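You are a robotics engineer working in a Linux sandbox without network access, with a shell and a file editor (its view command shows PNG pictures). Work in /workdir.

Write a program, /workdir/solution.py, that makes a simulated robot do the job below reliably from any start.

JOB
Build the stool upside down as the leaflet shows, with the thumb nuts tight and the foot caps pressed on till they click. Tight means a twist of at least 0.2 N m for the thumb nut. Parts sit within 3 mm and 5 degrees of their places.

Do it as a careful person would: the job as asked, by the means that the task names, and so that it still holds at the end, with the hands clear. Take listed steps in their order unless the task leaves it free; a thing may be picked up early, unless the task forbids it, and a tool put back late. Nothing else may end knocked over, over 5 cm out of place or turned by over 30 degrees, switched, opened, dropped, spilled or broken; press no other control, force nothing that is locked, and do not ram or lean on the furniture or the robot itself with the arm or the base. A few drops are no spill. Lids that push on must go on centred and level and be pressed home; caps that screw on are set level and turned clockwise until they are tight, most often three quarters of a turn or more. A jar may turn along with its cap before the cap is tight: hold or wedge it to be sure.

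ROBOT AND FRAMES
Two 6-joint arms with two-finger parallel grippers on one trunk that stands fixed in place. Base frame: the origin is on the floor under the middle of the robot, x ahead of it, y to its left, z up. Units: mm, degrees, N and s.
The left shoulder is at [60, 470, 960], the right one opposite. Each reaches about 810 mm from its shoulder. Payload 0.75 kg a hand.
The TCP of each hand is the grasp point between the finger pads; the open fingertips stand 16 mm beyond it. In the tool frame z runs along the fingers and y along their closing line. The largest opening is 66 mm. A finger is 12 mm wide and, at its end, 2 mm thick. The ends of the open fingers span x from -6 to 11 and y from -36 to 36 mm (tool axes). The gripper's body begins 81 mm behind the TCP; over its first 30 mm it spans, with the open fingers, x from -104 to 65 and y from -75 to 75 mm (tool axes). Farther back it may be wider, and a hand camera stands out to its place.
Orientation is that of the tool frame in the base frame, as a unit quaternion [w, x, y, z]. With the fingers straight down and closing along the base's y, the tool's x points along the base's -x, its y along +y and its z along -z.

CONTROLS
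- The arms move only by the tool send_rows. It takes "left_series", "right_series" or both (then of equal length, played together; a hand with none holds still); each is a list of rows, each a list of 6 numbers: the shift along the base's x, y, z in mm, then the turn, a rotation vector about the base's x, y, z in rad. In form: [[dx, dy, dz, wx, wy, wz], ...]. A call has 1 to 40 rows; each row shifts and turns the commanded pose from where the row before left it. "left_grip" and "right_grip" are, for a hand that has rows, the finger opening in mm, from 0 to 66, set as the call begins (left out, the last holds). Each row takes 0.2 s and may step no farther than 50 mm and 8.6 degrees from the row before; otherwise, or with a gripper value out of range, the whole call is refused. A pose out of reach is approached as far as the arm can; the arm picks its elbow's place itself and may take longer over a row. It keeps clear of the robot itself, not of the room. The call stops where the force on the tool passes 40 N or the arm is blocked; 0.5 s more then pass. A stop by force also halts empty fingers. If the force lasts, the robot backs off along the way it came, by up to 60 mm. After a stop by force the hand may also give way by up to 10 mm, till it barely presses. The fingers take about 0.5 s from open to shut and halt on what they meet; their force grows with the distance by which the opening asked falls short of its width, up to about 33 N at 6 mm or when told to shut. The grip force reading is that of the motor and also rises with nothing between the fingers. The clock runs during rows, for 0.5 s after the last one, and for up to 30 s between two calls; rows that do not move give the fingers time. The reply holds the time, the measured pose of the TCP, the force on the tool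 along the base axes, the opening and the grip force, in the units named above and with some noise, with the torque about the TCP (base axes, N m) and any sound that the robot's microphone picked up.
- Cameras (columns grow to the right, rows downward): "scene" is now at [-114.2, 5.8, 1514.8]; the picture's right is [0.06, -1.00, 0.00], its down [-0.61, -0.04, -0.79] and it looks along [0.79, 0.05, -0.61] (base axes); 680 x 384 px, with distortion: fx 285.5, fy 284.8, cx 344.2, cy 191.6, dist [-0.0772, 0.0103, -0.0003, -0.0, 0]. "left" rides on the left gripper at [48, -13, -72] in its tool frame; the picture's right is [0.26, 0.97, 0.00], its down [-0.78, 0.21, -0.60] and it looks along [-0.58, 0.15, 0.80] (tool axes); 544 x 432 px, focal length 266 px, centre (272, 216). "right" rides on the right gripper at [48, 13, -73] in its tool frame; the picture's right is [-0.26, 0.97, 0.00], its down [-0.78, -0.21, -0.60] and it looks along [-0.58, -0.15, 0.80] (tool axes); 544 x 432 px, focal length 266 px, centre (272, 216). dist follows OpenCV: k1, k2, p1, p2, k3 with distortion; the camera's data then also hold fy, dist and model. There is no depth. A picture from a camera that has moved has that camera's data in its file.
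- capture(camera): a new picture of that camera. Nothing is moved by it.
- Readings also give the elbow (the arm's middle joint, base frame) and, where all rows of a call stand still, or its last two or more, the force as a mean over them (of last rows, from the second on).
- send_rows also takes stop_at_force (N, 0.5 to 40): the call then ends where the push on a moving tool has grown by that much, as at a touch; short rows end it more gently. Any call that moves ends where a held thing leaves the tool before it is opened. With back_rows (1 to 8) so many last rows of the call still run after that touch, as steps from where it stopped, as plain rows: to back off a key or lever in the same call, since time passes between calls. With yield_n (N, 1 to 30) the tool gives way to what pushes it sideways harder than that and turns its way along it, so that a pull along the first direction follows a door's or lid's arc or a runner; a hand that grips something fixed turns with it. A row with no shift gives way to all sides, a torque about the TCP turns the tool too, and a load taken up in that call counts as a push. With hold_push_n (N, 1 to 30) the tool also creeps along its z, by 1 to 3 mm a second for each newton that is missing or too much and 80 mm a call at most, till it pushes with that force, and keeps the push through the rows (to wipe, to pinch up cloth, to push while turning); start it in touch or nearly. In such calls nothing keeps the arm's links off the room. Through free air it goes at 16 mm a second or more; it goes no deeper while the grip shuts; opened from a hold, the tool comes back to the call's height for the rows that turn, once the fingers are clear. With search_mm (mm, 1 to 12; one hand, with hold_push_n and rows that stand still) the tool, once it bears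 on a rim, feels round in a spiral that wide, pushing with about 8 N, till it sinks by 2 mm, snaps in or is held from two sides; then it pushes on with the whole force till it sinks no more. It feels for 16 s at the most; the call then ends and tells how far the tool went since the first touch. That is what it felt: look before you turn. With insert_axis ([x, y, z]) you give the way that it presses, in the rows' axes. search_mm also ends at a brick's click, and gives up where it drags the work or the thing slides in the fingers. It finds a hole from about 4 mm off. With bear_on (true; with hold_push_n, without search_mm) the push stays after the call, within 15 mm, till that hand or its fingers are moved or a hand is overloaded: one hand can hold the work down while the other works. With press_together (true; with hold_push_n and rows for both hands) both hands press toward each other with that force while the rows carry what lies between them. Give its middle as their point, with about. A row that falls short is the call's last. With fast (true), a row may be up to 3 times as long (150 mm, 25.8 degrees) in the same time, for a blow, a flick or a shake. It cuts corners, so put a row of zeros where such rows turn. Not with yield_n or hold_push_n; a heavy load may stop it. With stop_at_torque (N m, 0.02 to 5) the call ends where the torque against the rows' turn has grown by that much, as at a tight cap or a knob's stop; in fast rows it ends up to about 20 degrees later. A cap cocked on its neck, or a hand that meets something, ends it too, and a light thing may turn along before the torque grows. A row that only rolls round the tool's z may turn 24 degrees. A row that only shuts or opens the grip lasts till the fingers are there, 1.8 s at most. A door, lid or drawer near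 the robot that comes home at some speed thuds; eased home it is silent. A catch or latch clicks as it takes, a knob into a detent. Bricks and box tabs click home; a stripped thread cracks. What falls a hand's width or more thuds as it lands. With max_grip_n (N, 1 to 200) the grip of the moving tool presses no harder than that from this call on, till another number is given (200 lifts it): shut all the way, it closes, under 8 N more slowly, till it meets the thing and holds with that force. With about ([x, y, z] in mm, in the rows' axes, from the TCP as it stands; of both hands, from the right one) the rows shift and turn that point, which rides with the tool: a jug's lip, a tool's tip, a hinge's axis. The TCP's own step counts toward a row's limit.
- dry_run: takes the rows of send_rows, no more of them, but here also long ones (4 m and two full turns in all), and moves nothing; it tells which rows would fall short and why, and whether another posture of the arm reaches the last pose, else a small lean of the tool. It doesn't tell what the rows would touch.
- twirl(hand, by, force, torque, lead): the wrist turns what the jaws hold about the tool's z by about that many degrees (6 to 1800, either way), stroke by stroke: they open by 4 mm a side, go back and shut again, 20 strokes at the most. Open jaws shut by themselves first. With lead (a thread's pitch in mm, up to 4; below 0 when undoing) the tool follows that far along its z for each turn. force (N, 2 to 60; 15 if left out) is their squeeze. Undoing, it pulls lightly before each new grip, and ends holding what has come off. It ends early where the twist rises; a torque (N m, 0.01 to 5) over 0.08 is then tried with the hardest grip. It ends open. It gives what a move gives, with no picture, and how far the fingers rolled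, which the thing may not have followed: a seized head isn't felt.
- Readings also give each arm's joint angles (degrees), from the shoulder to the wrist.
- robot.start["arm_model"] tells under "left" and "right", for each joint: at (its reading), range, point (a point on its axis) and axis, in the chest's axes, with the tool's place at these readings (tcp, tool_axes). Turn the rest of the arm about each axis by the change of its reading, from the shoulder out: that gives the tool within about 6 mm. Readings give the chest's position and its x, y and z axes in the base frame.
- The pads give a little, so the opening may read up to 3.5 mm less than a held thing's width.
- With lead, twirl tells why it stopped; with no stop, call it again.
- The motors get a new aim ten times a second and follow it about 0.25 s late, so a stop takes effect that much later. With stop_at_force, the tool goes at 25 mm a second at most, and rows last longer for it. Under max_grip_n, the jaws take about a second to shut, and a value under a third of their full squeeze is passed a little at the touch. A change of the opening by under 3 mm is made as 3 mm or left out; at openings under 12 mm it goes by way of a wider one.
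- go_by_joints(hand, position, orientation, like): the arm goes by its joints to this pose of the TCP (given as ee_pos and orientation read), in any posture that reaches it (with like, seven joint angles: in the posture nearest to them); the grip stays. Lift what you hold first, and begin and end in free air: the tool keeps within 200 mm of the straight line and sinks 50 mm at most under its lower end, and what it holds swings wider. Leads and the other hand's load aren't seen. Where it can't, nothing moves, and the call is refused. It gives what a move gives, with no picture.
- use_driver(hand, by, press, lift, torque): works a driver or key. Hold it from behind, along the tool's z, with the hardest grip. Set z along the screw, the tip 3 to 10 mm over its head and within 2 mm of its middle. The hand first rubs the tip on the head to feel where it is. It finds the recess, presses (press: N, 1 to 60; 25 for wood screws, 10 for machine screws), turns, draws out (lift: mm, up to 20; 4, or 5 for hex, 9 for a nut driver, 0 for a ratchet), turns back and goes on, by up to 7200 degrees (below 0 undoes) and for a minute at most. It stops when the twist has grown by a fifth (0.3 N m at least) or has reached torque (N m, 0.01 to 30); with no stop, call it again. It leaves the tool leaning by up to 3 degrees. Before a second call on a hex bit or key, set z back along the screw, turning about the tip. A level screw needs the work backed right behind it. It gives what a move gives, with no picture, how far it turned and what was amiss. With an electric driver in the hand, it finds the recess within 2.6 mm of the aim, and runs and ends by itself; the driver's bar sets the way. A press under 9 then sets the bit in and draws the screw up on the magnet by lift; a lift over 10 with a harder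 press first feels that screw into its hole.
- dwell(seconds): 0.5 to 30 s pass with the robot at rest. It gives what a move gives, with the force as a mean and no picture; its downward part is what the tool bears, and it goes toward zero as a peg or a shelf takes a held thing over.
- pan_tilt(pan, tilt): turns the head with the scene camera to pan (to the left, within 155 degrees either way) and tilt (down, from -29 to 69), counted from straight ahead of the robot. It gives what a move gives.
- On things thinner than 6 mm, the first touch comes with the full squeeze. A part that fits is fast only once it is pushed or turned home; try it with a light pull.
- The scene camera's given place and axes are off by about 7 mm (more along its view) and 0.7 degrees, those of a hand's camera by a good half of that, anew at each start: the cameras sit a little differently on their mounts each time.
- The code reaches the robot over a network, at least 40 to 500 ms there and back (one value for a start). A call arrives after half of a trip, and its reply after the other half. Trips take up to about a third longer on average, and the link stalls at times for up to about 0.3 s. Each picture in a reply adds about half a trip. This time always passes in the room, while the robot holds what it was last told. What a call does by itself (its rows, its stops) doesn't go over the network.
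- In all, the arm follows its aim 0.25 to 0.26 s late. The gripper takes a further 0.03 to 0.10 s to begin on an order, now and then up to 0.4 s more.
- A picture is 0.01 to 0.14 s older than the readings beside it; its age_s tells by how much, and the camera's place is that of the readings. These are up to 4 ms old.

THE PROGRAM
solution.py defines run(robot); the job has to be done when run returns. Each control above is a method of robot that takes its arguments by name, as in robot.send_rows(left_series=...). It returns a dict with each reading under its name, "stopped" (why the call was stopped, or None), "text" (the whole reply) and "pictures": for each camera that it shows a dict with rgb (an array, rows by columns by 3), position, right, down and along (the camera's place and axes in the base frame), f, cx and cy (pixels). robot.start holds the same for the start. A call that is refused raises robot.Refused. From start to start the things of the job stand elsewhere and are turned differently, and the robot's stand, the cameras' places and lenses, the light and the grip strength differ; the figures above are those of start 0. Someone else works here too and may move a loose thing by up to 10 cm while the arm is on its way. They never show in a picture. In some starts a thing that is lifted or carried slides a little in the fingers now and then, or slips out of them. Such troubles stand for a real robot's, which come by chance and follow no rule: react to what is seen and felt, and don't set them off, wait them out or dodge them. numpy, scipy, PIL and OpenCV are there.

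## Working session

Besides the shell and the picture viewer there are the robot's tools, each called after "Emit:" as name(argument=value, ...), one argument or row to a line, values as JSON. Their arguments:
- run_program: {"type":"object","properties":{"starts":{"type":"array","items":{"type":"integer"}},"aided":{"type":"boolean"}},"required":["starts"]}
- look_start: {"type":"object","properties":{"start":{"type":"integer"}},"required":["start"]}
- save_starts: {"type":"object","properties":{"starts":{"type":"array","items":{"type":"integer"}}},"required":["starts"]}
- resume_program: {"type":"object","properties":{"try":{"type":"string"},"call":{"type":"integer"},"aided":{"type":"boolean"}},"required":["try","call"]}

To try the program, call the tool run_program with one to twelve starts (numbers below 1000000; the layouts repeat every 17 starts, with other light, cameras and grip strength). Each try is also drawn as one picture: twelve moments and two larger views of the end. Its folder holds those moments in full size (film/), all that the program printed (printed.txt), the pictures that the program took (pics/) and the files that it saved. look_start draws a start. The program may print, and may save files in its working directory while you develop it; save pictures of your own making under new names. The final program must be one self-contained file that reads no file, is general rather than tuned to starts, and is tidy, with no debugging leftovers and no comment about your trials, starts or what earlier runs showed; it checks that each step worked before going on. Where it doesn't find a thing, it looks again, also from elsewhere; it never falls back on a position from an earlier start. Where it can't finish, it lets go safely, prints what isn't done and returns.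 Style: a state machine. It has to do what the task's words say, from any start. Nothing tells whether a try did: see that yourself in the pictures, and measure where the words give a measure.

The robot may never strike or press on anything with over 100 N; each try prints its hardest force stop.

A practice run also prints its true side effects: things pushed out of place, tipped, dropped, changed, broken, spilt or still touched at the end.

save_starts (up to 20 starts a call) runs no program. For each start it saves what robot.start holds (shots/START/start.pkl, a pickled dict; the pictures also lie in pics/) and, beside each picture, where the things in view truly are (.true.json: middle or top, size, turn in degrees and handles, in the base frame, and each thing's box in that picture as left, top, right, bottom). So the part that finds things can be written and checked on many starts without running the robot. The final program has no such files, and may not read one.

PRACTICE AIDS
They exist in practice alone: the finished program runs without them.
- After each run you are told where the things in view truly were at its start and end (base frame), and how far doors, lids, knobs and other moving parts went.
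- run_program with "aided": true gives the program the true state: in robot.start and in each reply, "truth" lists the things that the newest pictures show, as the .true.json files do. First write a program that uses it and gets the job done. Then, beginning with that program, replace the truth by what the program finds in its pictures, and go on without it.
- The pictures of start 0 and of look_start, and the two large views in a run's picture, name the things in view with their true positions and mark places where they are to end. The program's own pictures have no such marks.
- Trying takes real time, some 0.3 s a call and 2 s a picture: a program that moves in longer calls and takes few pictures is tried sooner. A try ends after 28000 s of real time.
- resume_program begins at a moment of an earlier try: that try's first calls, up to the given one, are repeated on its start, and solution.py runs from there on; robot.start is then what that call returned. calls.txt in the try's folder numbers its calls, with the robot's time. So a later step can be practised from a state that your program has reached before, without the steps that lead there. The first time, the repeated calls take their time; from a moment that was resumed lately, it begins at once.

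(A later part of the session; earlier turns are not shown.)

```bash
cd /workdir; cat src/h_world.py src/e_parts.py
```

```text
# ---------------------------------------------------------------- the things on the table

STOCK = {SEAT: 1, RACK: 1, LEG: 4, STRAP: 2, NUT: 4, CAP: 4, WASHER: 4}
WORK_AREA = np.array([215.0, 950, -720, 720])
RESTING, ASKEW = spread((5, 5, 0.15), 0.1, 4), spread((5, 5, 4), 5, 5)


def overlap(area, centre, reach):
    return np.clip(np.repeat(centre[:2], 2) + reach * np.array([-1, 1, -1, 1]), np.repeat(area[::2], 2), np.repeat(area[1::2], 2))


class World:
    """Keeps track of the things from picture to picture."""

    def __init__(self):
        self.belief = Belief()
        self.table = Thing(Pose(None, (0, 0, TABLE_Z)))
        self.belief.add(self.table, spread((0, 0, 3), 0))
        self.things, self.fallen, self.outline, self.grain = [], [], None, 0.0

    @property
    def seat(self):
        return next(iter(self.of(SEAT)), None)

    def of(self, kind):
        return [t for t in self.things if t.kind is kind]

    def short_of(self):
        return [kind for kind, count in STOCK.items() if sum(t.kind is kind for t in self.things + self.fallen) < count]

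    def add(self, kind, place, sigmas):
        thing = Thing(place, None, kind)
        self.belief.add(thing, np.zeros(6))
        self.things.append(thing)
        self.lay(thing, place, sigmas)
        return thing

    def lay(self, thing, place, sigmas):
        bearer = self.seat if thing.kind is not SEAT and self.over_seat(place(thing.kind.middle)) else self.table
        self.belief.hand_over(thing, bearer, bearer.place.inv * place, sigmas)

    def forget(self, thing):
        self.things = [t for t in self.things if t is not thing and t.bearer is not thing]

    def lose(self, thing):
        """Notes that the thing lies somewhere about its last place, any way up."""
        self.forget(thing)
        thing.bearer, thing.pose = None, thing.place
        if thing.kind.stances:
            self.fallen.append(thing)

    def over_seat(self, points):
        return self.seat is not None and abs(self.seat.place.inv(points)[..., :2]).max(-1) < SEAT_HALF

    def inside_table(self, points):
        """How far these points lie within the table's edge."""
        return -np.max(points[..., :2] @ self.outline[:, :2].T + self.outline[:, 2], -1)

    def lies_flat(self, thing):
        """Whether it lies on a surface, not on a peg."""
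        return (thing.bearer is not self.table or thing.pose.t[2] < PEG_TOP / 2) and not thing.tipped

    def level(self, point):
        """The height of the table or the seat below this point."""
        return self.table.place.t[2] + SEAT_TOP * self.over_seat(point)

    def ground(self, kind, point):
        """How high above the table a thing of this kind lies at this point."""
        if kind is not SEAT and self.over_seat(point):
            return SEAT_TOP
        if kind is WASHER and any(np.all(abs(t.place.inv(point)[:2]) < (100, 18)) for t in self.of(RACK)):
            return PEG_TOP
        if kind is STRAP and (len(self.of(REST)) < 2 or any(np.linalg.norm((t.place.t - point)[:2]) < 35 for t in self.of(REST))):
            return REST_TOP
        return 0.0

    def in_view(self, picture, thing):
        """The share of the thing that nothing hides."""
        points = thing.place(thing.kind.inside)
        shown = picture.shows(picture.project(points))
        for other in self.things:
            if other is not thing:
                for part in other.shape[:4]:
                    if isinstance(part, Solid):
                        shown &= ~part.hides(other.place.inv(points), other.place.inv(picture.pose.t))
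        return shown.mean()

    def study(self, picture, camera, reach):
        """Learns from a picture where the things within reach are, and which have gone or come. Returns their support."""
        near = [t for t in self.things if t.shape and np.linalg.norm(t.place.t - picture.pose.t) < reach + 150 * (t.kind is SEAT)]
        near = [t for t in near if picture.shows(picture.project(t.place(t.kind.inside)), -40).any()]
        self._take_bearings(picture, camera, near)
        support = self.belief.fit(picture, camera, near, near)
        parts = [t for t in support if t is self.seat or t.bearer is self.seat and not t.loose]
        if len(parts) > 1 and self.stool_support(support) < 0.45 and self._doubt(camera) < 1.0:
            support.update(self._find_stool(picture, camera, parts, near))
        sure = any(s >= t.kind.least_support for t, s in support.items()) or self._doubt(camera) < 1.0
        if sure:
            anew = [t for t in near if t.loose and not t.tipped and self._review(picture, t, support.get(t))]
            anew += self._discover(picture, reach)
            support.update(self.belief.fit(picture, camera, anew, near + anew))
        if support.get(self.seat, 0) > SEAT.least_support and not any(t.bearer is self.seat for t in self.of(LEG)):
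            self.grain += grain(picture, self.seat.place)
        return support

    def find_in_hand(self, picture, arm, play, support):
        """Looks for a held thing where it may have slid or swung in the fingers. Returns its support."""
        thing, grip = arm.held, arm.place * Pose(None, GRIP)
        up = max([*thing.pose.r.T, *-thing.pose.r.T], key=grip.r[2].dot)
        axes = np.array([up, unit(np.cross(Y, up)), Y])

        def moves(tries):
            return grip * Pose(turn(np.radians(tries[:, 2:] @ axes[1:]))) * Pose(None, tries[:, :2] @ axes[:2]) * grip.inv

        swing = 25 if thing.kind in (LEG, STRAP) else 12
        place = hunt(picture, [thing], moves, (-play[0], -play[1], -4, -swing), (2, play[1], 4, swing)) * thing.place
        place, better, _ = fit_alone(picture, thing.kind, place, spread((2, 0.12, 2), 3), (), grip)
        dbg("  in hand", "%.2f -> %.2f" % (support, better), D((arm.place.inv * place).minus(thing.pose)))  #DBG
        if better < max(support + 0.15, 0.53):
            return support
        self.belief.hand_over(thing, arm, arm.place.inv * place, spread((1, 0.3, 1), 1.5), GRIP)
        return self.belief.fit(picture, arm.camera, [thing], [thing]).get(thing, 0.0)

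    def stool_support(self, support):
        return max((s for t, s in support.items() if t is self.seat or t.bearer is self.seat and not t.loose), default=0.0)

    def _find_stool(self, picture, camera, parts, near):
        """Looks for the stool where it may have been dragged to. Returns the support of the things if it is found."""
        seat, before, middle = self.seat, self.seat.pose, Pose(None, self.seat.place.t)
        move = hunt(picture, parts, lambda tries: middle * Pose(about(2, tries[:, 2]), tries * (1, 1, 0)) * middle.inv, (-22, -22, -6), (22, 22, 6))
        seat.pose = self.table.place.inv * move * seat.place
        self.belief.loosen(seat, spread((1.5, 1.5, 0), 0, 0.7))
        support = self.belief.fit(picture, camera, parts, near, 0.52)
        dbg("  stool", D(seat.pose.minus(before)), " ".join("%s %.2f" % (t.kind.name[:4], s) for t, s in support.items()))  #DBG
        if self.stool_support(support) < 0.52:
            seat.pose = before
            return {}
        return {**support, **self.belief.fit(picture, camera, [t for t in near if t not in parts], near)}

    def _doubt(self, camera):
        """By how many degrees the camera may be turned from where it is thought to look."""
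        rates = camera.rates(camera.place.t, len(self.belief.cov))[3:]
        return math.degrees(np.sqrt(np.trace(rates @ self.belief.cov @ rates.T)))

    def _take_bearings(self, picture, camera, things):
        doubt, marks = self._doubt(camera), [t for t in things if t.kind in (SEAT, LEG, STRAP, RACK) and t.loose]
        if doubt > 1.8 and marks:
            found, likely = coarse_turn(picture, marks, min(2.2 * doubt, 14))
            dbg("  bearings", "%.1f" % doubt, np.degrees(found), likely)  #DBG
            if likely:
                self.belief.observe(camera.rates(camera.place.t, len(self.belief.cov))[3:], found, np.radians([1.0] * 3))
                picture.pose = camera.place

    def _review(self, picture, thing, support):
        """Looks for a thing that the picture does not bear out. Tells whether it was found elsewhere."""
        if thing not in self.things or self.in_view(picture, thing) < (0.25 if thing.kind is SEAT else 0.6):
            return False
        others = [t for t in self.things if t is not thing and t.bearer is not thing and t.kind not in (SEAT, RACK, REST)]
        claim(picture, [t for t in others if t.kind.paint == thing.kind.paint or thing.kind.paint == "wood"])
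        suits = likeness(picture, thing.kind, thing.place) / picture.shows(picture.project(thing.place(thing.kind.inside))).mean()
        claim(picture, others)
        support = support or 0.0
        fair = support >= thing.kind.least_support and (suits > 0.3 or thing.kind is SEAT)
        if fair and (support > 0.5 or thing.kind is SEAT):
            return self._sort_again(picture, thing, others)
        area = overlap(WORK_AREA, thing.place.t, 25 if fair else 130)
        for kind, place, sigmas, better in self._sightings(picture, thing.kind, area, others):
            if better > (support + 0.12) * fair and (kind is thing.kind or np.linalg.norm(place.t - thing.place.t) < 12):
                turned_by = wrap(place.yaw - thing.place.yaw, kind.period) if kind.period else 0
                dbg("  found again", thing.kind.name, thing.place.t, "->", kind.name, place.t, "%.0f" % turned_by, support, "%.2f %.2f" % (suits, better))  #DBG
                thing.kind = kind
                self.lay(thing, Pose.flat(*place.t, thing.place.yaw + turned_by), sigmas)
                return True
        if suits < 0.25 and not fair and thing.kind is not SEAT:
            dbg("  gone", thing.kind.name, thing.place.t, support, "%.2f" % suits)  #DBG
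            self.forget(thing)
        return False

    def _sort_again(self, picture, thing, others):
        """Tells nut from cap anew when this is the clearest view of it yet."""
        clarity = self._clarity(picture, thing.place)
        if thing.kind not in (NUT, CAP) or clarity < 1.1 * thing.clarity or self.in_view(picture, thing) < 1:
            return False
        thing.clarity = clarity
        kind, place, _ = self._nut_or_cap(picture, thing.place, others)
        if kind is thing.kind and (kind is NUT or abs(wrap(place.yaw - thing.place.yaw, 90)) < 8):
            return False
        dbg("  sorted again", thing.kind.name, "->", kind.name, place.t)  #DBG
        thing.kind = kind
        self.lay(thing, place, RESTING)
        return True

    @staticmethod
    def _clarity(picture, place):
        sight = picture.pose.t - place.t
        return picture.f * sight[2] / (sight @ sight)

    @staticmethod
    def _nut_or_cap(picture, place, others):
        screens = [(t.shape, t.place) for t in others if np.linalg.norm(t.place.t - place.t) < 250]
        nut = fit_alone(picture, NUT, place, spread((5, 5, 0), 0), screens)
        caps = [fit_alone(picture, CAP, Pose.flat(*place.t, place.yaw + yaw), spread((5, 5, 0), 0, 15), screens) for yaw in (0, 30, 60)]
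        cap = max(caps, key=lambda fit: fit[2])
        dbg("  nut/cap", place.t, "clar %.2f hole %.2f nut %.2f %.2f cap %.2f %.2f" % (World._clarity(picture, place), hole_depth(picture, nut[0]), *nut[1:], *cap[1:]))  #DBG
        return (NUT, *nut[:2]) if hole_depth(picture, nut[0]) + nut[2] - cap[2] > 0.08 else (CAP, *cap[:2])

    def _sightings(self, picture, kind, area, others):
        """Things of this kind that the picture shows in the area, besides the others: kind, place, spread and support."""
        levels = {0.0, self.ground(kind, np.r_[area[::2], 0]), *(self.ground(kind, t.place.t) for t in self.things)}
        hits = [p for level in levels for p in spot(picture, kind, area, self.table.place.t[2] + level, 0.4 if kind is SEAT else 0.55)[:12]
                if self.ground(kind, p.t) == level and self.inside_table(p(kind.middle)) > 8]
        screens = [(t.shape, t.place) for t in others]
        for place in sorted(hits, key=lambda p: -likeness(picture, kind, p)):
            if likeness(picture, kind, place) < (0.4 if kind is SEAT else 0.55):
                continue
            sort = kind
            if kind in (NUT, CAP):
                sort, place, support = self._nut_or_cap(picture, place, others)
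            else:
                starts = [place * Pose.flat(*kind.middle, yaw) * Pose(None, -kind.middle) for yaw in ((0, 90, 180, 270) if kind is LEG else (0,))]
                place, support, _ = max((fit_alone(picture, kind, p, spread((5, 5, 0), 0, 8), screens) for p in starts), key=lambda fit: fit[2])
            dbg("  sighting", sort.name, place.t, "sup %.2f like %.2f shine %.2f" % (support, likeness(picture, kind, place), shine(picture, kind, place)))  #DBG
            if kind is SEAT or (support > 0.45 and self._shade_suits(picture, kind, place)):
                yield sort, place, ASKEW if kind is not SEAT and self.over_seat(place.t) else RESTING, support

    @staticmethod
    def _shade_suits(picture, kind, place):
        return {"black": shine(picture, kind, place) < -0.15, "steel": shine(picture, kind, place) > -0.2}.get(kind.paint, True)

    def _discover(self, picture, reach):
        """Adds the things that the picture shows and that are still wanting."""
        found, area = [], overlap(WORK_AREA, picture.pose.t, reach)
        for kind in dict.fromkeys(NUT if kind is CAP else kind for kind in self.short_of()):
            if kind.stances and (picture.pose.t[2] > 1300 or self.fallen):
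                continue
            others = [t for t in self.things if t.kind not in (SEAT, RACK, REST)]
            claim(picture, others)
            for sort, place, sigmas, support in self._sightings(picture, kind, area, others):
                if np.linalg.norm(place.t - picture.pose.t) > reach:
                    continue
                thing = self.add(sort, place, sigmas)
                dbg("  new", sort.name, place.t, "%.0f" % place.yaw, "%.2f" % support)  #DBG
                thing.clarity = self._clarity(picture, place)
                if sort is STRAP and len(self.of(REST)) < 2:
                    self.add(REST, place.shifted(-REST_TOP * Z), np.zeros(6))
                found.append(thing)
                others.append(thing)
                claim(picture, others)
                if kind is not NUT and kind not in self.short_of():
                    break
        return found

    def traces(self, picture, kind):
        """Where the picture shows something that may be a fallen part of this kind."""
        claim(picture, [t for t in self.things if t.kind.paint in ("black", "steel")], 2)
        for box in SEAT.boxes[1:]:
            picture.cover(picture.claimed, self.seat.place(grid(*box)))
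        level = self.table.place.t[2] + kind.middle[2]
        low, high = blots(picture, kind, level + 3), blots(picture, kind, level + SEAT_TOP + 5)
        points = np.vstack([low[~self.over_seat(low)], high[self.over_seat(high)]])
        return points[self.inside_table(points) > 5]

    def find_fallen(self, pictures, thing, near):
        """Works out from several pictures how a fallen part lies near this point. Tells whether it is there."""
        screens = [(t.shape, t.place) for t in self.things if np.linalg.norm(t.place.t - near) < 200]
        centre = centre_of_blot(pictures, thing.kind, near)
        kinds = {kind for kind in self.short_of() + [t.kind for t in self.fallen] if kind.stances and kind.paint == thing.kind.paint}
        closeness, support, place, kind = max(((*size_up(pictures, k, centre, screens), k) for k in kinds), key=lambda option: option[0])
        dbg("  sized up", kind.name, "%.2f %.2f lean %.0f" % (closeness, support, place.lean), place(kind.middle))  #DBG
        if closeness < 0.2 or support < 0.42 or place(kind.hull)[:, 2].min() < self.table.place.t[2] - 4:
            return False
        for lost in [t for t in self.fallen if t.kind is kind][:1]:
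            self.fallen.remove(lost)
        self.add(kind, place, spread(1.5, 4 if place.lean > 5 else 1, 4)).clarity = np.inf
        return thing not in self.fallen

    def chart(self, picture):
        """Takes the table's outline and the leaflet's place from a picture of the whole table."""
        self.outline = table_outline(picture)
        for place in spot(picture, LEAFLET, (450, 1000, -500, 500), TABLE_Z, 0.7)[:1]:
            self.add(LEAFLET, place, np.zeros(6))


# ---------------------------------------------------------------- the parts

SEAT_HALF, SEAT_TOP, STUD_TOP, STUD_AT, POST_AT = 150.0, 22.0, 42.0, 70.0, 125.0
POST_TOP, PLATE_TOP, STRAP_TOP, WASHER_TOP, NUT_TOP, CAP_TOP, CAP_DEPTH = 178.0, 3.0, 5.0, 2.0, 17.0, 24.0, 18.0
REST_TOP, PEG_TOP, PEGS = 14.0, 18.0, (-75, -25, 25, 75)
PLATE_HOLE = np.array([55.0, 55.0, 0.0])
CORNERS = np.array([(-1, -1), (1, -1), (1, 1), (-1, 1)])


class Kind:
    """A kind of thing: its shape, the boxes that it fills, points inside and outside by which it is spotted,
    and the ways it can come to lie after a fall (leans, each with the span of its headings)."""

    def __init__(self, name, period, boxes, shape=(), paint=None, inside=(), outside=(), leans=()):
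        self.name, self.period, self.shape, self.paint = name, period, shape, paint
        self.boxes = np.array(boxes, float).reshape(-1, 3, 2)
        self.inside, self.outside = (np.vstack(p) if p else None for p in (inside, outside))
        self.corners = np.vstack([grid(*box) for box in self.boxes])
        self.hull = np.vstack([part.corners for part in shape if isinstance(part, Solid)] or [self.corners])
        self.middle = (self.corners.min(0) + self.corners.max(0)) / 2
        self.radius = np.linalg.norm((self.corners - self.middle)[:, :2], axis=1).max()
        self.stances = [about(2, np.arange(0, span, 15)) @ about(1, lean) for lean, span in leans]
        self.least_support = 0.2 if paint == "black" else 0.3


def seat_kind():
    levels = [(2, 0), (0, 2), (0, SEAT_TOP - 2), (2, SEAT_TOP)]
    shape = [Solid([(rounded_square(SEAT_HALF - inset, 12 - inset), z) for inset, z in levels], "wood")]
    boxes = [(-SEAT_HALF, SEAT_HALF, -SEAT_HALF, SEAT_HALF, 0, SEAT_TOP)]
    for x, y in CORNERS * STUD_AT:
        shape.append(turned([(3, SEAT_TOP), (3, STUD_TOP - 0.8), (2.2, STUD_TOP)], "steel", (x, y), 16))
        boxes.append((x - 3, x + 3, y - 3, y + 3, SEAT_TOP, STUD_TOP))
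    for corner, place in itertools.product(CORNERS, ((125, 49), (49, 125))):
        shape.append(turned([(2, SEAT_TOP), (2, 29), (0.8, 31)], "steel", corner * place, 8))
    return Kind("seat", 90, boxes, shape, "wood", [along(rounded_square(142, 12), SEAT_TOP, 40), along(circle(50), SEAT_TOP, 8)],
                [along(rounded_square(165, 20), 11, 40)])


def leg_kind():
    plate = np.array([[8, 8], [82, 8], [82, 66], [66, 82], [8, 82]], float)
    shape = [prism(rounded_square(8, 1.2, 2), 0, POST_TOP, "gold"),
             prism(oblong(8, 88, -7.8, 7.8), 0, 15.8, "gold"), prism(oblong(-7.8, 7.8, 8, 88), 0, 15.8, "gold"),
             prism(plate, 0, PLATE_TOP, "gold"), Hole(circle(3.4, PLATE_HOLE[:2]), PLATE_TOP, "gold"),
             Hole(circle(2.3, (76, 0)), 16, "gold"), Hole(circle(2.3, (0, 76)), 16, "gold")]
    boxes = [(-8, 8, -8, 8, 0, POST_TOP), (8, 88, -8, 8, 0, 16), (-8, 8, 8, 88, 0, 16), (8, 82, 8, 82, 0, PLATE_TOP)]
    inside = [grid([0], [0], range(30, 171, 10)), along(oblong(0, 73, 0, 73), 6, 20), along(circle(18, (38, 38)), 6, 4)]
    outside = [along(oblong(-22, 98, -22, 98), 6, 28), grid((-15, 15), (-15, 15), (90, 130, 170))]
    return Kind("leg", 360, boxes, shape, "gold", inside, outside)


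SEAT, LEG = seat_kind(), leg_kind()
STRAP = Kind("strap", 180, (-85, 85, -12, 12, 0, STRAP_TOP),
             [prism(oblong(-85, 85, -12, 12), 0, STRAP_TOP, "black", False),
              *(Hole(circle(4.4, (x, 0)), STRAP_TOP, "black") for x in (-STUD_AT, STUD_AT))],
             "black", [along(oblong(-80, 80, -7, 7), 4, 30)], [along(oblong(-93, 93, -20, 20), 4, 40)])
WASHER = Kind("washer", 0, (-9, 9, -9, 9, 0, WASHER_TOP),
              [turned([(10, 0), (10, WASHER_TOP)], "steel"), Hole(circle(3.5), WASHER_TOP, "steel"), Hole(circle(3.5), 0, "steel", -1)],
              "steel", [along(circle(7), 2, 12)], [along(circle(14), 2, 16)], ((0, 1), (20, 360), (55, 360), (90, 180)))
NUT = Kind("nut", 0, (-12, 12, -12, 12, 0, NUT_TOP),
           [turned([(12, 5), (12.9, 6), (12.9, NUT_TOP - 1), (12, NUT_TOP)], "black"), turned([(7.5, 0), (7.5, 5)], "black"),
            Hole(circle(3.7), NUT_TOP, "black"), Hole(circle(3.5), 0, "black", -1)],
           "black", [along(circle(9), 12, 12), along(circle(4), 12, 4)], [along(circle(23), 12, 20)],
           ((0, 1), (15, 360), (42, 360), (90, 360), (135, 360), (165, 360), (180, 1)))
CAP = Kind("cap", 90, (-11, 11, -11, 11, 0, CAP_TOP),
           [Solid([(oblong(-half, half, -half, half), z) for half, z in ((11, 0), (11, CAP_TOP - 2), (9.5, CAP_TOP))], "black", True),
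            Hole(oblong(-8.5, 8.5, -8.5, 8.5), 0, "black", -1)],
           "black", [NUT.inside], [NUT.outside], ((0, 90), (15, 360), (75, 360), (90, 360), (105, 360), (165, 360), (180, 90)))
RACK = Kind("washer board", 180, [(-100, 100, -18, 18, 0, 6), *((x - 4, x + 4, -4, 4, 0, 21) for x in PEGS)],
            [prism(oblong(-100, 100, -18, 18), 0, 6, "wood", False)],
            "wood", [along(oblong(-95, 95, -12, 12), 6, 30)], [along(oblong(-110, 110, -28, 28), 6, 40)])
REST = Kind("strap rest", 180, [(x - 7, x + 7, -30, 30, 0, REST_TOP) for x in (-46, 46)])
LEAFLET = Kind("leaflet", 360, [(15 * k, 130 - 15 * k, -212, 212, 100 * k, 100 * k + 100) for k in range(3)], (), "steel",
               [grid([3], np.linspace(-200, 200, 21), [8]), grid([10], (-204, -198, 198, 204), [30])],
               [grid([-12], np.linspace(-200, 200, 21), [0]), grid([10], (-232, -222, 222, 232), [30])])
```

```bash
cd /workdir; cat src/k_plan.py
```

```text
# ---------------------------------------------------------------- choosing grasps and moves

class Handling:
    """How a kind of thing is gripped: at what height and width, how many ways round, and how far the hand may lean."""

    def __init__(self, height, width, opening, turns, most_tilt, ease, entry=0.0, weight=0.0, centre=(0, 0, 0), standoff=45.0,
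                 offsets=(0,), watched=(), play=(7, 2), most_slip=6.5):
        self.height, self.width, self.opening, self.ease, self.entry, self.standoff = height, width, opening, ease, entry, standoff
        self.weight, self.centre, self.play, self.most_slip = weight, centre, play, most_slip
        self.watched = np.reshape(watched, (-1, 3))
        self.yaws = np.arange(turns) * (360 // turns)
        self.tilts, self.offsets = grid(range(-most_tilt, most_tilt + 1, 5), offsets).T
        leaning = Pose(about(1, self.tilts) @ DOWN, self.offsets[:, None] * X + height * Z) * Pose(None, -GRIP)
        self.grasps = Pose(about(2, self.yaws)[:, None]) * leaning


HANDLING = {
    SEAT: Handling(0, 5.3, 24, 24, 40, 20),
    LEG: Handling(130, 16, 45, 4, 70, 30, entry=20, weight=6.5, centre=(22, 22, 30), standoff=75, play=(54, 6), most_slip=20,
                  watched=[(0, 0, 8), (40, 0, 16), (0, 40, 16), (85, 0, 16), (0, 85, 16), PLATE_HOLE]),
    STRAP: Handling(3, 23.5, 40, 2, 50, 22, entry=17, weight=1.5, offsets=(-28, -14, 0, 14, 28), play=(4, 24), most_slip=20,
                    watched=[(-70, 0, 5), (70, 0, 5)]),
    WASHER: Handling(1, 18.6, 32, 24, 50, 18, entry=12),
    NUT: Handling(11, 25.1, 38, 24, 45, 18, entry=10),
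    CAP: Handling(15, 21.3, 36, 4, 50, 22, entry=18)}
RELAY_COST, PINNED_COST, WORST_COST, NUT_REACH = 4.0, 2.0, 90.0, 642.0
STUDS = np.c_[CORNERS * STUD_AT, np.full(4, 33.0)]


class Move:
    """One arm takes a thing with this grasp and leaves it at the goal, through the air or sliding it over the table."""

    def __init__(self, cost, arm, thing, grasp, goal, turn=0):
        self.cost, self.arm, self.thing, self.grasp, self.goal, self.turn = cost, arm, thing, grasp, goal, turn
        self.slot, self.slides, self.tips = None, False, False


class Ratings:
    """For each grasp at a place: its cost, the hand's roll, the shoulder's angle and the least angle to which it can lift from there."""

    def __init__(self, cost, roll, angle, least):
        self.cost, self.roll, self.angle, self.least = cost, roll, angle, least

    def then(self, later, kind, slides=False):
        """The cost of each way to take a thing here and leave it at the later place."""
        yaws = HANDLING[kind].yaws
        barred = np.where((yaws - yaws[:, None]) % (kind.period or 1), np.inf, 0)
        least, lifted = self.least[..., :, None, :], ~np.asarray(slides)[..., None, None, None]
        costs = self.cost[..., :, None, :] + later.cost[..., None, :, :] + barred[..., None] + PINNED_COST * (lifted & (least > -np.inf))
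        rolls = self.roll[..., :, None, :], later.roll[..., None, :, :]
        if kind is LEG:
            costs = costs + (rolls[0] * rolls[1] < 0) * beyond(HANDLING[LEG].tilts, 25, 8)
        unwinds = abs(rolls[1] - rolls[0]) > 150
        return np.where(np.where(lifted, later.angle[..., None, :, :] < least, unwinds), np.inf, costs)


def cheapest(options):
    return min(options, key=lambda option: option.cost)


def least_cost(ratings):
    """The cost of the best grasp of either arm."""
    return np.min([rating.cost.min((-2, -1)) for rating in ratings.values()], 0)


def footprint(kind, margin):
    """Points that cover the ground under a thing, and a margin round it."""
    low, high = kind.corners.min(0) - margin, kind.corners.max(0) + margin
    return grid(*(np.linspace(low[k], high[k], int((high - low)[k] / 10) + 2) for k in (0, 1)), [4])


def after_sliding(spots, costs):
    """The cost at each spot if the leg is first slid on from there, over free spots, to a better one."""
    pairs = spatial.cKDTree(np.c_[spots(LEG.middle)[:, :2], 55 * spots.r[:, :2, 0]]).query_pairs(43, output_type="ndarray")
    costs = costs + RELAY_COST + 2
    for _, (here, there) in itertools.product(range(12), (pairs.T, pairs.T[::-1])):
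        np.minimum.at(costs, here, costs[there] + 1.2)
    return costs


class Planner:
    """Rates grasps by posture and room, and puts moves together from them."""

    def __init__(self, world, arms, start):
        self.world, self.arms, self.shunned = world, arms, []
        self.handicaps = {(arm, kind): self._handicap(arm, kind, start["pictures"][arm.name]) for arm in arms for kind in HANDLING}

    @staticmethod
    def _handicap(arm, kind, data):
        """The cost of each grasp wherever the thing is: how near the hand comes to it, and how little the camera sees of it."""
        handling = HANDLING[kind]
        cost = 0.15 * (handling.offsets / 14) ** 2 + beyond(-handling.tilts, 10, 45) + np.zeros((len(handling.yaws), 1))
        if kind is LEG:
            beads = hand_beads(arm, handling.opening)
            cost += Room([(kind, Pose())]).crowding(handling.grasps(beads[:, :3]), beads[:, 3])
        if len(handling.watched):
            picture = Picture(data)
            arm.mask_fingers(picture, handling.width)
            cost += 2.5 * (1 - picture.shows(picture.project(arm.place(handling.grasps.inv(handling.watched)))).mean(-1))
        return cost

    def ratings(self, arm, kind, place, room=None, flat=False):
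        """The cost of each grasp on a thing at this place, or at each of these places."""
        handling = HANDLING[kind]
        tools = Pose(place.r[..., None, None, :, :], place.t[..., None, None, :]) * handling.grasps
        lean = 180 - tools.lean
        cost = self.handicaps[arm, kind] + (lean / handling.ease) ** 2 + (flat and kind is WASHER) * beyond(lean, 15, 5)
        for tool in self.shunned:
            cost = cost + 2.5 * (np.linalg.norm(tools.t - tool.t, axis=-1) < 15) * (np.linalg.norm(tools.r - tool.r, axis=(-2, -1)) < 0.5)
        rise = 4 + (kind is WASHER) * 5 * np.sin(np.radians(lean))[..., None]
        poses = tools.shifted(rise * Z), tools.shifted((handling.entry + 28) * Z), tools * Pose(None, -handling.standoff * Z)
        q = np.stack([solve_joints(arm.shoulder, pose) for pose in poses]) - arm.errors[OFFSETS] * (0, 0, 0, 1, 1, 1)
        cost = cost + (awkwardness(q) if room is None else room.rate(arm, q, hand_beads(arm, handling.opening))).max(0)
        pinned = Links(arm.shoulder, q[0]).burden(handling.weight, place(handling.centre)[..., None, None, :]) > arm.strength - 0.15
        return Ratings(cost + 0.5 * pinned, q[0, ..., 5], q[:2, ..., 1].min(0), np.where(pinned, q[0, ..., 1] + 1.5, -np.inf))

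    def _move(self, arm, thing, goal, first, second, slides=False):
        handling, costs = HANDLING[thing.kind], first.then(second, thing.kind, slides)
        i, j, style = np.unravel_index(np.argmin(costs), costs.shape)
        cost = min(costs[i, j, style], 1e3) + np.linalg.norm(goal.t - thing.place.t) / 400
        turned = handling.yaws[j] - handling.yaws[i]
        move = Move(cost, arm, thing, handling.grasps[i, style], goal * Pose(about(2, turned)), turned)
        move.slides = slides
        return move

    def _both(self, thing, place, flat=False):
        room = Room.of(self.world, thing)
        return {arm: self.ratings(arm, thing.kind, place, room, flat) for arm in self.arms}

    def _takes(self, thing, skew=0):
        return self._both(thing, thing.place * Pose(about(2, skew)), self.world.lies_flat(thing))

    def next_move(self, things, slots):
        """Shares the things out among the slots and returns the move to make first: into a slot, or to a spot on the way."""
        seat, takes = self.world.seat.place, [self._takes(thing) for thing in things]
        goals = [seat * slot.pose for slot in slots]
        leaves = [[self._both(thing, goal) for goal in goals] for thing in things]
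        direct, apart = {}, np.zeros((len(things), len(slots)))
        for (i, thing), (j, goal) in itertools.product(enumerate(things), enumerate(goals)):
            direct[i, j] = cheapest(self._move(arm, thing, goal, takes[i][arm], leaves[i][j][arm]) for arm in self.arms)
            direct[i, j].slot = slots[j]
            apart[i, j] = min(least_cost(takes[i]) + least_cost(leaves[i][j]), 40) + RELAY_COST
        ways = np.linalg.norm([[goal.t - thing.place.t for goal in goals] for thing in things], axis=2)
        costs = np.minimum(np.reshape([move.cost for move in direct.values()], apart.shape), apart + ways / 100)
        costs += (ways / 170) ** 2 * (things[0].kind is LEG)
        moves = []
        for i, j in sorted(zip(*optimize.linear_sum_assignment(costs)), key=lambda pair: costs[pair] - goals[pair[1]].t[0] / 100):
            dbg("  direct", things[i].kind.name, things[i].place.t, "->", goals[j].t, direct[i, j].arm.name, "%.1f" % direct[i, j].cost, "apart %.1f" % apart[i, j])  #DBG
            moves.append(direct[i, j])
            if direct[i, j].cost > apart[i, j] + 2:
                moves.append(self.to_spot(things[i], leaves[i][j]))
            if cheapest(moves).cost < WORST_COST / 2:
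                break
        return cheapest(moves)

    def _spots(self, thing, keep_out=None):
        """Free places on the table and the seat, with the thing turned in several ways."""
        world, kind, room = self.world, thing.kind, Room.of(self.world, thing)
        points = grid(range(250, 790, 30), range(-660, 661, 30), [world.table.place.t[2]])
        points = points[~world.over_seat(points) & (world.inside_table(points) > 25 + kind.radius)]
        if keep_out is not None:
            points = points[[not keep_out(p, kind.radius + 10) for p in points]]
        elif kind is not LEG:
            marks = [mark for mark in range(-120, 121, 20) if abs(mark) + kind.radius < SEAT_HALF]
            points = np.vstack([points, world.seat.place(grid(marks, marks, [SEAT_TOP]))])
        yaws = world.seat.place.yaw + np.arange(0, kind.period or 1, 30)
        spots = Pose(np.tile(about(2, yaws), (len(points), 1, 1)), np.repeat(points, len(yaws), 0)) * Pose(None, -kind.middle * (1, 1, 0))
        return spots[room.gaps(spots(footprint(kind, 11))).min(1) > 3.5]

    def _slideways(self, leg, spots):
        """Whether the leg can be slid straight to each of these spots without touching anything."""
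        room, place, points = Room.of(self.world, leg), leg.place, footprint(LEG, 0)
        room.floor, turns = -np.inf, wrap(spots.yaw - place.yaw)
        free = (np.linalg.norm(spots.t - place.t, axis=1) < 230) & (abs(turns) < 50) & (leg.bearer is self.world.table)
        want = min(room.gaps(place(points)).min() - 1, 11)
        for share in np.linspace(0.1, 0.9, 9):
            way = Pose(about(2, place.yaw + share * turns[free]), place.t + share * (spots.t[free] - place.t))
            free[free] = room.gaps(way(points)).min(1, initial=100) > want
        return free

    def to_spot(self, thing, leaves=None, keep_out=None):
        """The move to the free spot from which the thing is best taken on."""
        kind, spots = thing.kind, self._spots(thing, keep_out)
        skew = min((0, -16, 16), key=lambda angle: least_cost(self._takes(thing, angle)) + abs(angle)) if kind is LEG else 0
        takes, slides = self._takes(thing, skew), self._slideways(thing, spots) if kind is LEG else np.zeros(len(spots.t), bool)

        def onward(there):
            if leaves is None:
                return least_cost(there)
            return np.min([there[arm].then(leaves[arm], kind).min((-3, -2, -1)) for arm in self.arms], 0)

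        there = {arm: self.ratings(arm, kind, spots, None, True) for arm in self.arms}
        roundabout = least_cost(there) + (least_cost(leaves) if leaves else 0) + 6 * RELAY_COST
        if kind is LEG:
            roundabout = np.minimum(roundabout, after_sliding(spots, onward(there)))
        rough = np.min([takes[arm].then(there[arm], kind, slides).min((-3, -2, -1)) for arm in self.arms], 0)
        rough += np.minimum(onward(there), roundabout) + np.linalg.norm(spots.t - thing.place.t, axis=1) / 400 + 1e3 * (~slides & bool(skew))
        best = Move(np.inf, None, thing, None, None)
        for k in np.argsort(rough)[:40]:
            if rough[k] + RELAY_COST + 0.5 > best.cost:
                break
            there = self._both(thing, spots[k], True)
            move = cheapest(self._move(arm, thing, spots[k], takes[arm], there[arm], slides[k]) for arm in self.arms)
            move.cost += min(onward(there), roundabout[k] + 2) + RELAY_COST
            move.grasp, move.goal = Pose(about(2, skew)) * move.grasp, move.goal * Pose(about(2, -skew))
            best = cheapest([best, move])
        return best

    def righting(self, thing):
        """The move that stands a tipped part up on a free spot, or else lays it on its side so that the next move can."""
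        kind, handling, place, room = thing.kind, HANDLING[thing.kind], thing.place, Room.of(self.world, thing)
        axis, height = place.r[:, 2], min(handling.height, 11)
        across = min(place.r.T[:2], key=lambda side: abs(side[2])) if kind.period else np.cross(Z, axis)
        start = Pose.flat(*place((0, 0, height)) - handling.height * Z, heading(across) - 90)
        tools = start * handling.grasps
        held = axis @ tools.r
        ends = np.einsum("bxy,iay->iabx", handling.grasps.r[0], held)
        leans = np.degrees(np.arccos(np.clip(ends[..., 2], -1, 1)))
        standing, lying = beyond(leans, 5, 20 if kind is WASHER else 7), beyond(abs(leans - 90), 5, 7) + 16
        spots, options = self._spots(thing).shifted((height - handling.height) * Z), []
        detours = np.linalg.norm(spots.t - place.t, axis=1) / 150 + beyond(-self.world.inside_table(spots.t), -120, 50)
        for arm in self.arms:
            takes = (self.ratings(arm, kind, start, room).cost + (held[..., 1] / 0.1) ** 2)[..., None]
            rough = self.ratings(arm, kind, spots).cost
            costs = detours + rough.min((-2, -1))
            for k in np.argsort(costs + (rough + (takes + np.minimum(standing, lying)).min((0, 1))).min((-2, -1)))[:15]:
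                leaves = self.ratings(arm, kind, spots[k], room).cost
                steep = leaves[:, abs(handling.tilts) == 35]
                onward = np.minimum(steep, np.roll(steep[:, ::-1], len(steep) // 2, 0))[:, (ends[..., 0] > 0).astype(int)]
                total = takes + np.minimum(standing, lying + onward) + leaves[:, None, None]
                j, i, a, b = np.unravel_index(np.argmin(total), total.shape)
                grasp = place.inv * tools[i, a]
                goal = spots[k] * handling.grasps[j, b] * grasp.inv
                goal = goal.shifted((self.world.level(spots.t[k]) - goal(kind.hull)[:, 2].min()) * Z)
                options.append(Move(min(costs[k] + total.min(), 1e3), arm, thing, grasp, goal))
        move = cheapest(options)
        move.tips = True
        return move

    def put_away(self, arm):
        """The move that leaves what the arm holds on a free spot, if possible right below, and upright if it nearly is."""
        world, thing, room = self.world, arm.held, Room.of(self.world)
        spots, (x, y, _) = self._spots(thing), thing.place.t
        below = Pose.flat(x, y, world.table.place.t[2] + world.ground(thing.kind, thing.place.t), thing.place.yaw)
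        if not thing.kind.period:
            spots = spots * Pose(about(2, below.yaw - world.seat.place.yaw))
        if room.gaps(below(footprint(thing.kind, 0))).min() > 3.5 and world.inside_table(below(thing.kind.middle)) > thing.kind.radius:
            spots = Pose(np.vstack([spots.r, [below.r]]), np.vstack([spots.t, below.t]))
        tips = bool(thing.kind.stances) and thing.place.lean > 30
        stance = Pose(below.r.T @ thing.place.r) if tips else Pose()
        goals = spots * stance.shifted(-stance(thing.kind.hull)[:, 2].min() * Z)
        q = solve_joints(arm.shoulder, goals.shifted(7 * Z) * thing.pose.inv)
        costs = room.rate(arm, q, hand_beads(arm, HANDLING[thing.kind].opening))
        costs += np.minimum(self.ratings(arm, thing.kind, spots, None, True).cost.min((-2, -1)), 20) / 2
        costs += np.linalg.norm(spots.t - below.t, axis=1) ** 0.5 + abs(wrap(spots.yaw - below.yaw)) / 30
        costs += 100 * (arm.pinned(arm.q) & (q[:, 1] < arm.q[1] + arm.errors[OFFSETS][1] - 1))
        move = Move(costs.min(), arm, thing, thing.pose.inv, goals[np.argmin(costs)])
        move.tips = tips
        return move

    def shun(self, move, at_start):
        """Makes the grasp of a move that went wrong dearer, where the thing was taken or where it was to go."""
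        if move and move.grasp and (at_start or move.goal):
            self.shunned.append((move.thing.place if at_start else move.goal) * move.grasp)

    def stud_reach(self, shifts):
        """How far the worst stud is from its nearer shoulder, after each of these shifts of the seat."""
        studs = self.world.seat.place(STUDS) + np.asarray(shifts)[..., None, :]
        return np.min([np.linalg.norm((studs - arm.shoulder)[..., :2], axis=-1) for arm in self.arms], 0).max(-1)

    def swept_gap(self, points, shifts):
        """How near the seat's rim comes to these points along each of these shifts."""
        ways = np.linspace(0.2, 1, 5)[:, None, None] * np.asarray(shifts)[..., None, None, :]
        return np.min(abs(self.world.seat.place.inv(points - ways)[..., :2]).max(-1), (-2, -1)) - SEAT_HALF

    def seat_shift(self):
        """The shift that brings all studs within reach, and the things that stand in its way."""
        world, shifts = self.world, grid(range(-200, 1, 10), range(-120, 121, 10), [0])
        front = world.seat.place(grid((-150, 150), (-150, 150), [0])) + shifts[:, None]
        overhang = -world.inside_table(front).min(1)
        cost = np.linalg.norm(shifts, axis=1) / 40 + beyond(self.stud_reach(shifts), NUT_REACH - 10, 5)
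        cost += beyond(overhang, 10, 20) + beyond(-front[..., 0].min(1), -255, 10)
        in_the_way = {}
        for thing in world.things:
            if thing.bearer is world.table and thing is not world.seat:
                beads = thing_beads(thing.kind, thing.place)
                beads = beads[beads[:, 2] - beads[:, 3] < world.table.place.t[2] + SEAT_TOP + 5]
                gap = self.swept_gap(beads[:, :3], shifts) - beads[:, 3].max()
                want = min(16, self.swept_gap(beads[:, :3], np.zeros(3)) - beads[:, 3].max() - 2)
                if thing.kind in (LEG, NUT, CAP):
                    in_the_way[thing] = gap < want
                    cost += 1.5 * (gap < want)
                else:
                    cost += beyond(-gap, -want, 3)
        best = np.argmin(cost)
        return shifts[best], [thing for thing, hit in in_the_way.items() if hit[best]]

    def pinch(self, point):
        """The arm and the grasp with which the fingertips best reach this point, all in the seat's frame."""
        seat, options = self.world.seat, []
        for arm in self.arms:
            costs = self.ratings(arm, SEAT, seat.place * Pose(None, point), Room.of(self.world)).cost
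            grasp = Pose(None, point) * HANDLING[SEAT].grasps[np.unravel_index(np.argmin(costs), costs.shape)]
            options.append(Move(costs.min(), arm, seat, grasp, None))
        return cheapest(options)

    def strokes(self, nut):
        """The arm, the tool's pose in mid stroke and the stroke's angle with which the nut is best turned."""
        tilts, bearings = np.vstack([(0, 0), grid((5, 10, 14, 18, 21), range(0, 360, 20))]).T
        leans = about(2, bearings) @ about(1, tilts) @ about(2, -bearings) @ DOWN
        rolled = Pose(leans[:, None] @ about(2, np.arange(0, 360, 10)), nut.place((0, 0, 11))) * Pose(None, -GRIP * Z)
        room, best = Room.of(self.world, nut), (np.inf, None, None, 0)
        for arm in self.arms:
            beads = hand_beads(arm, HANDLING[NUT].opening)
            low, high, back = (room.rate(arm, solve_joints(arm.shoulder, pose) - arm.errors[OFFSETS] * (0, 0, 0, 1, 1, 1), beads)
                               for pose in (rolled.shifted(-5 * Z), rolled, rolled * Pose(None, -45 * Z)))
            for count in (5, 7, 9, 11, 13):
                angle = 10 * (count - 1)
                costs = np.maximum(ndimage.maximum_filter1d(np.minimum(np.maximum(low, high), 1e3), count, 1, mode="wrap"), back)
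                costs += (tilts[:, None] / 14) ** 2 + (rolled.r[..., 2, 1] / 0.08) ** 2 + 250 / angle
                index = np.unravel_index(np.argmin(costs), costs.shape)
                best = min(best, (costs[index], arm, rolled[index], angle), key=lambda option: option[0])
        dbg("  strokes", "%.1f" % best[0], best[1].name, "tilt %.0f" % (180 - best[2].lean), best[3])  #DBG
        return best[1:]

    def view(self, point, shunned=(), distance=170, aslant=False):
        """An arm and a pose of its tool from which its camera sees this point, away from the places that are shunned."""
        yaws, tilts, ranges = grid(range(0, 360, 30), range(-45, 46, 15), (170, 200, 240, 320)).T
        ahead = ranges[:, None] * np.array((-0.42, 0, 0.91) if aslant else (-0.24, 0, 0.97)) + (48, 0, -72)
        tools = Pose(about(2, yaws) @ about(1, tilts) @ DOWN, point) * Pose(None, -ahead)
        eyes, room = tools((48, 0, -72)), Room.of(self.world)
        sight_lines = point + unit(eyes - point)[:, None] * np.arange(30, 260, 8)[:, None]
        steepness = unit(eyes - point)[:, 2]
        cost = abs(ranges - distance) / (35 if aslant else 100) + 6 * (room.gaps(sight_lines).min(1) < 5)
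        cost += ((steepness - 0.72) / 0.12) ** 2 if aslant else beyond(-steepness, -0.9, 0.15)
        cost += sum(np.minimum(beyond(-np.linalg.norm(eyes - eye, axis=1), -200 if aslant else -130, 60 if aslant else 20), 6) for eye in shunned)
        options = []
        for arm in self.arms:
            costs = cost + room.rate(arm, solve_joints(arm.shoulder, tools), hand_beads(arm, 66) + (0, 0, 0, 12)) + 1.5 * arm.parked
            options.append(Move(costs.min(), arm, None, None, tools[np.argmin(costs)]))
        return cheapest(options)
```

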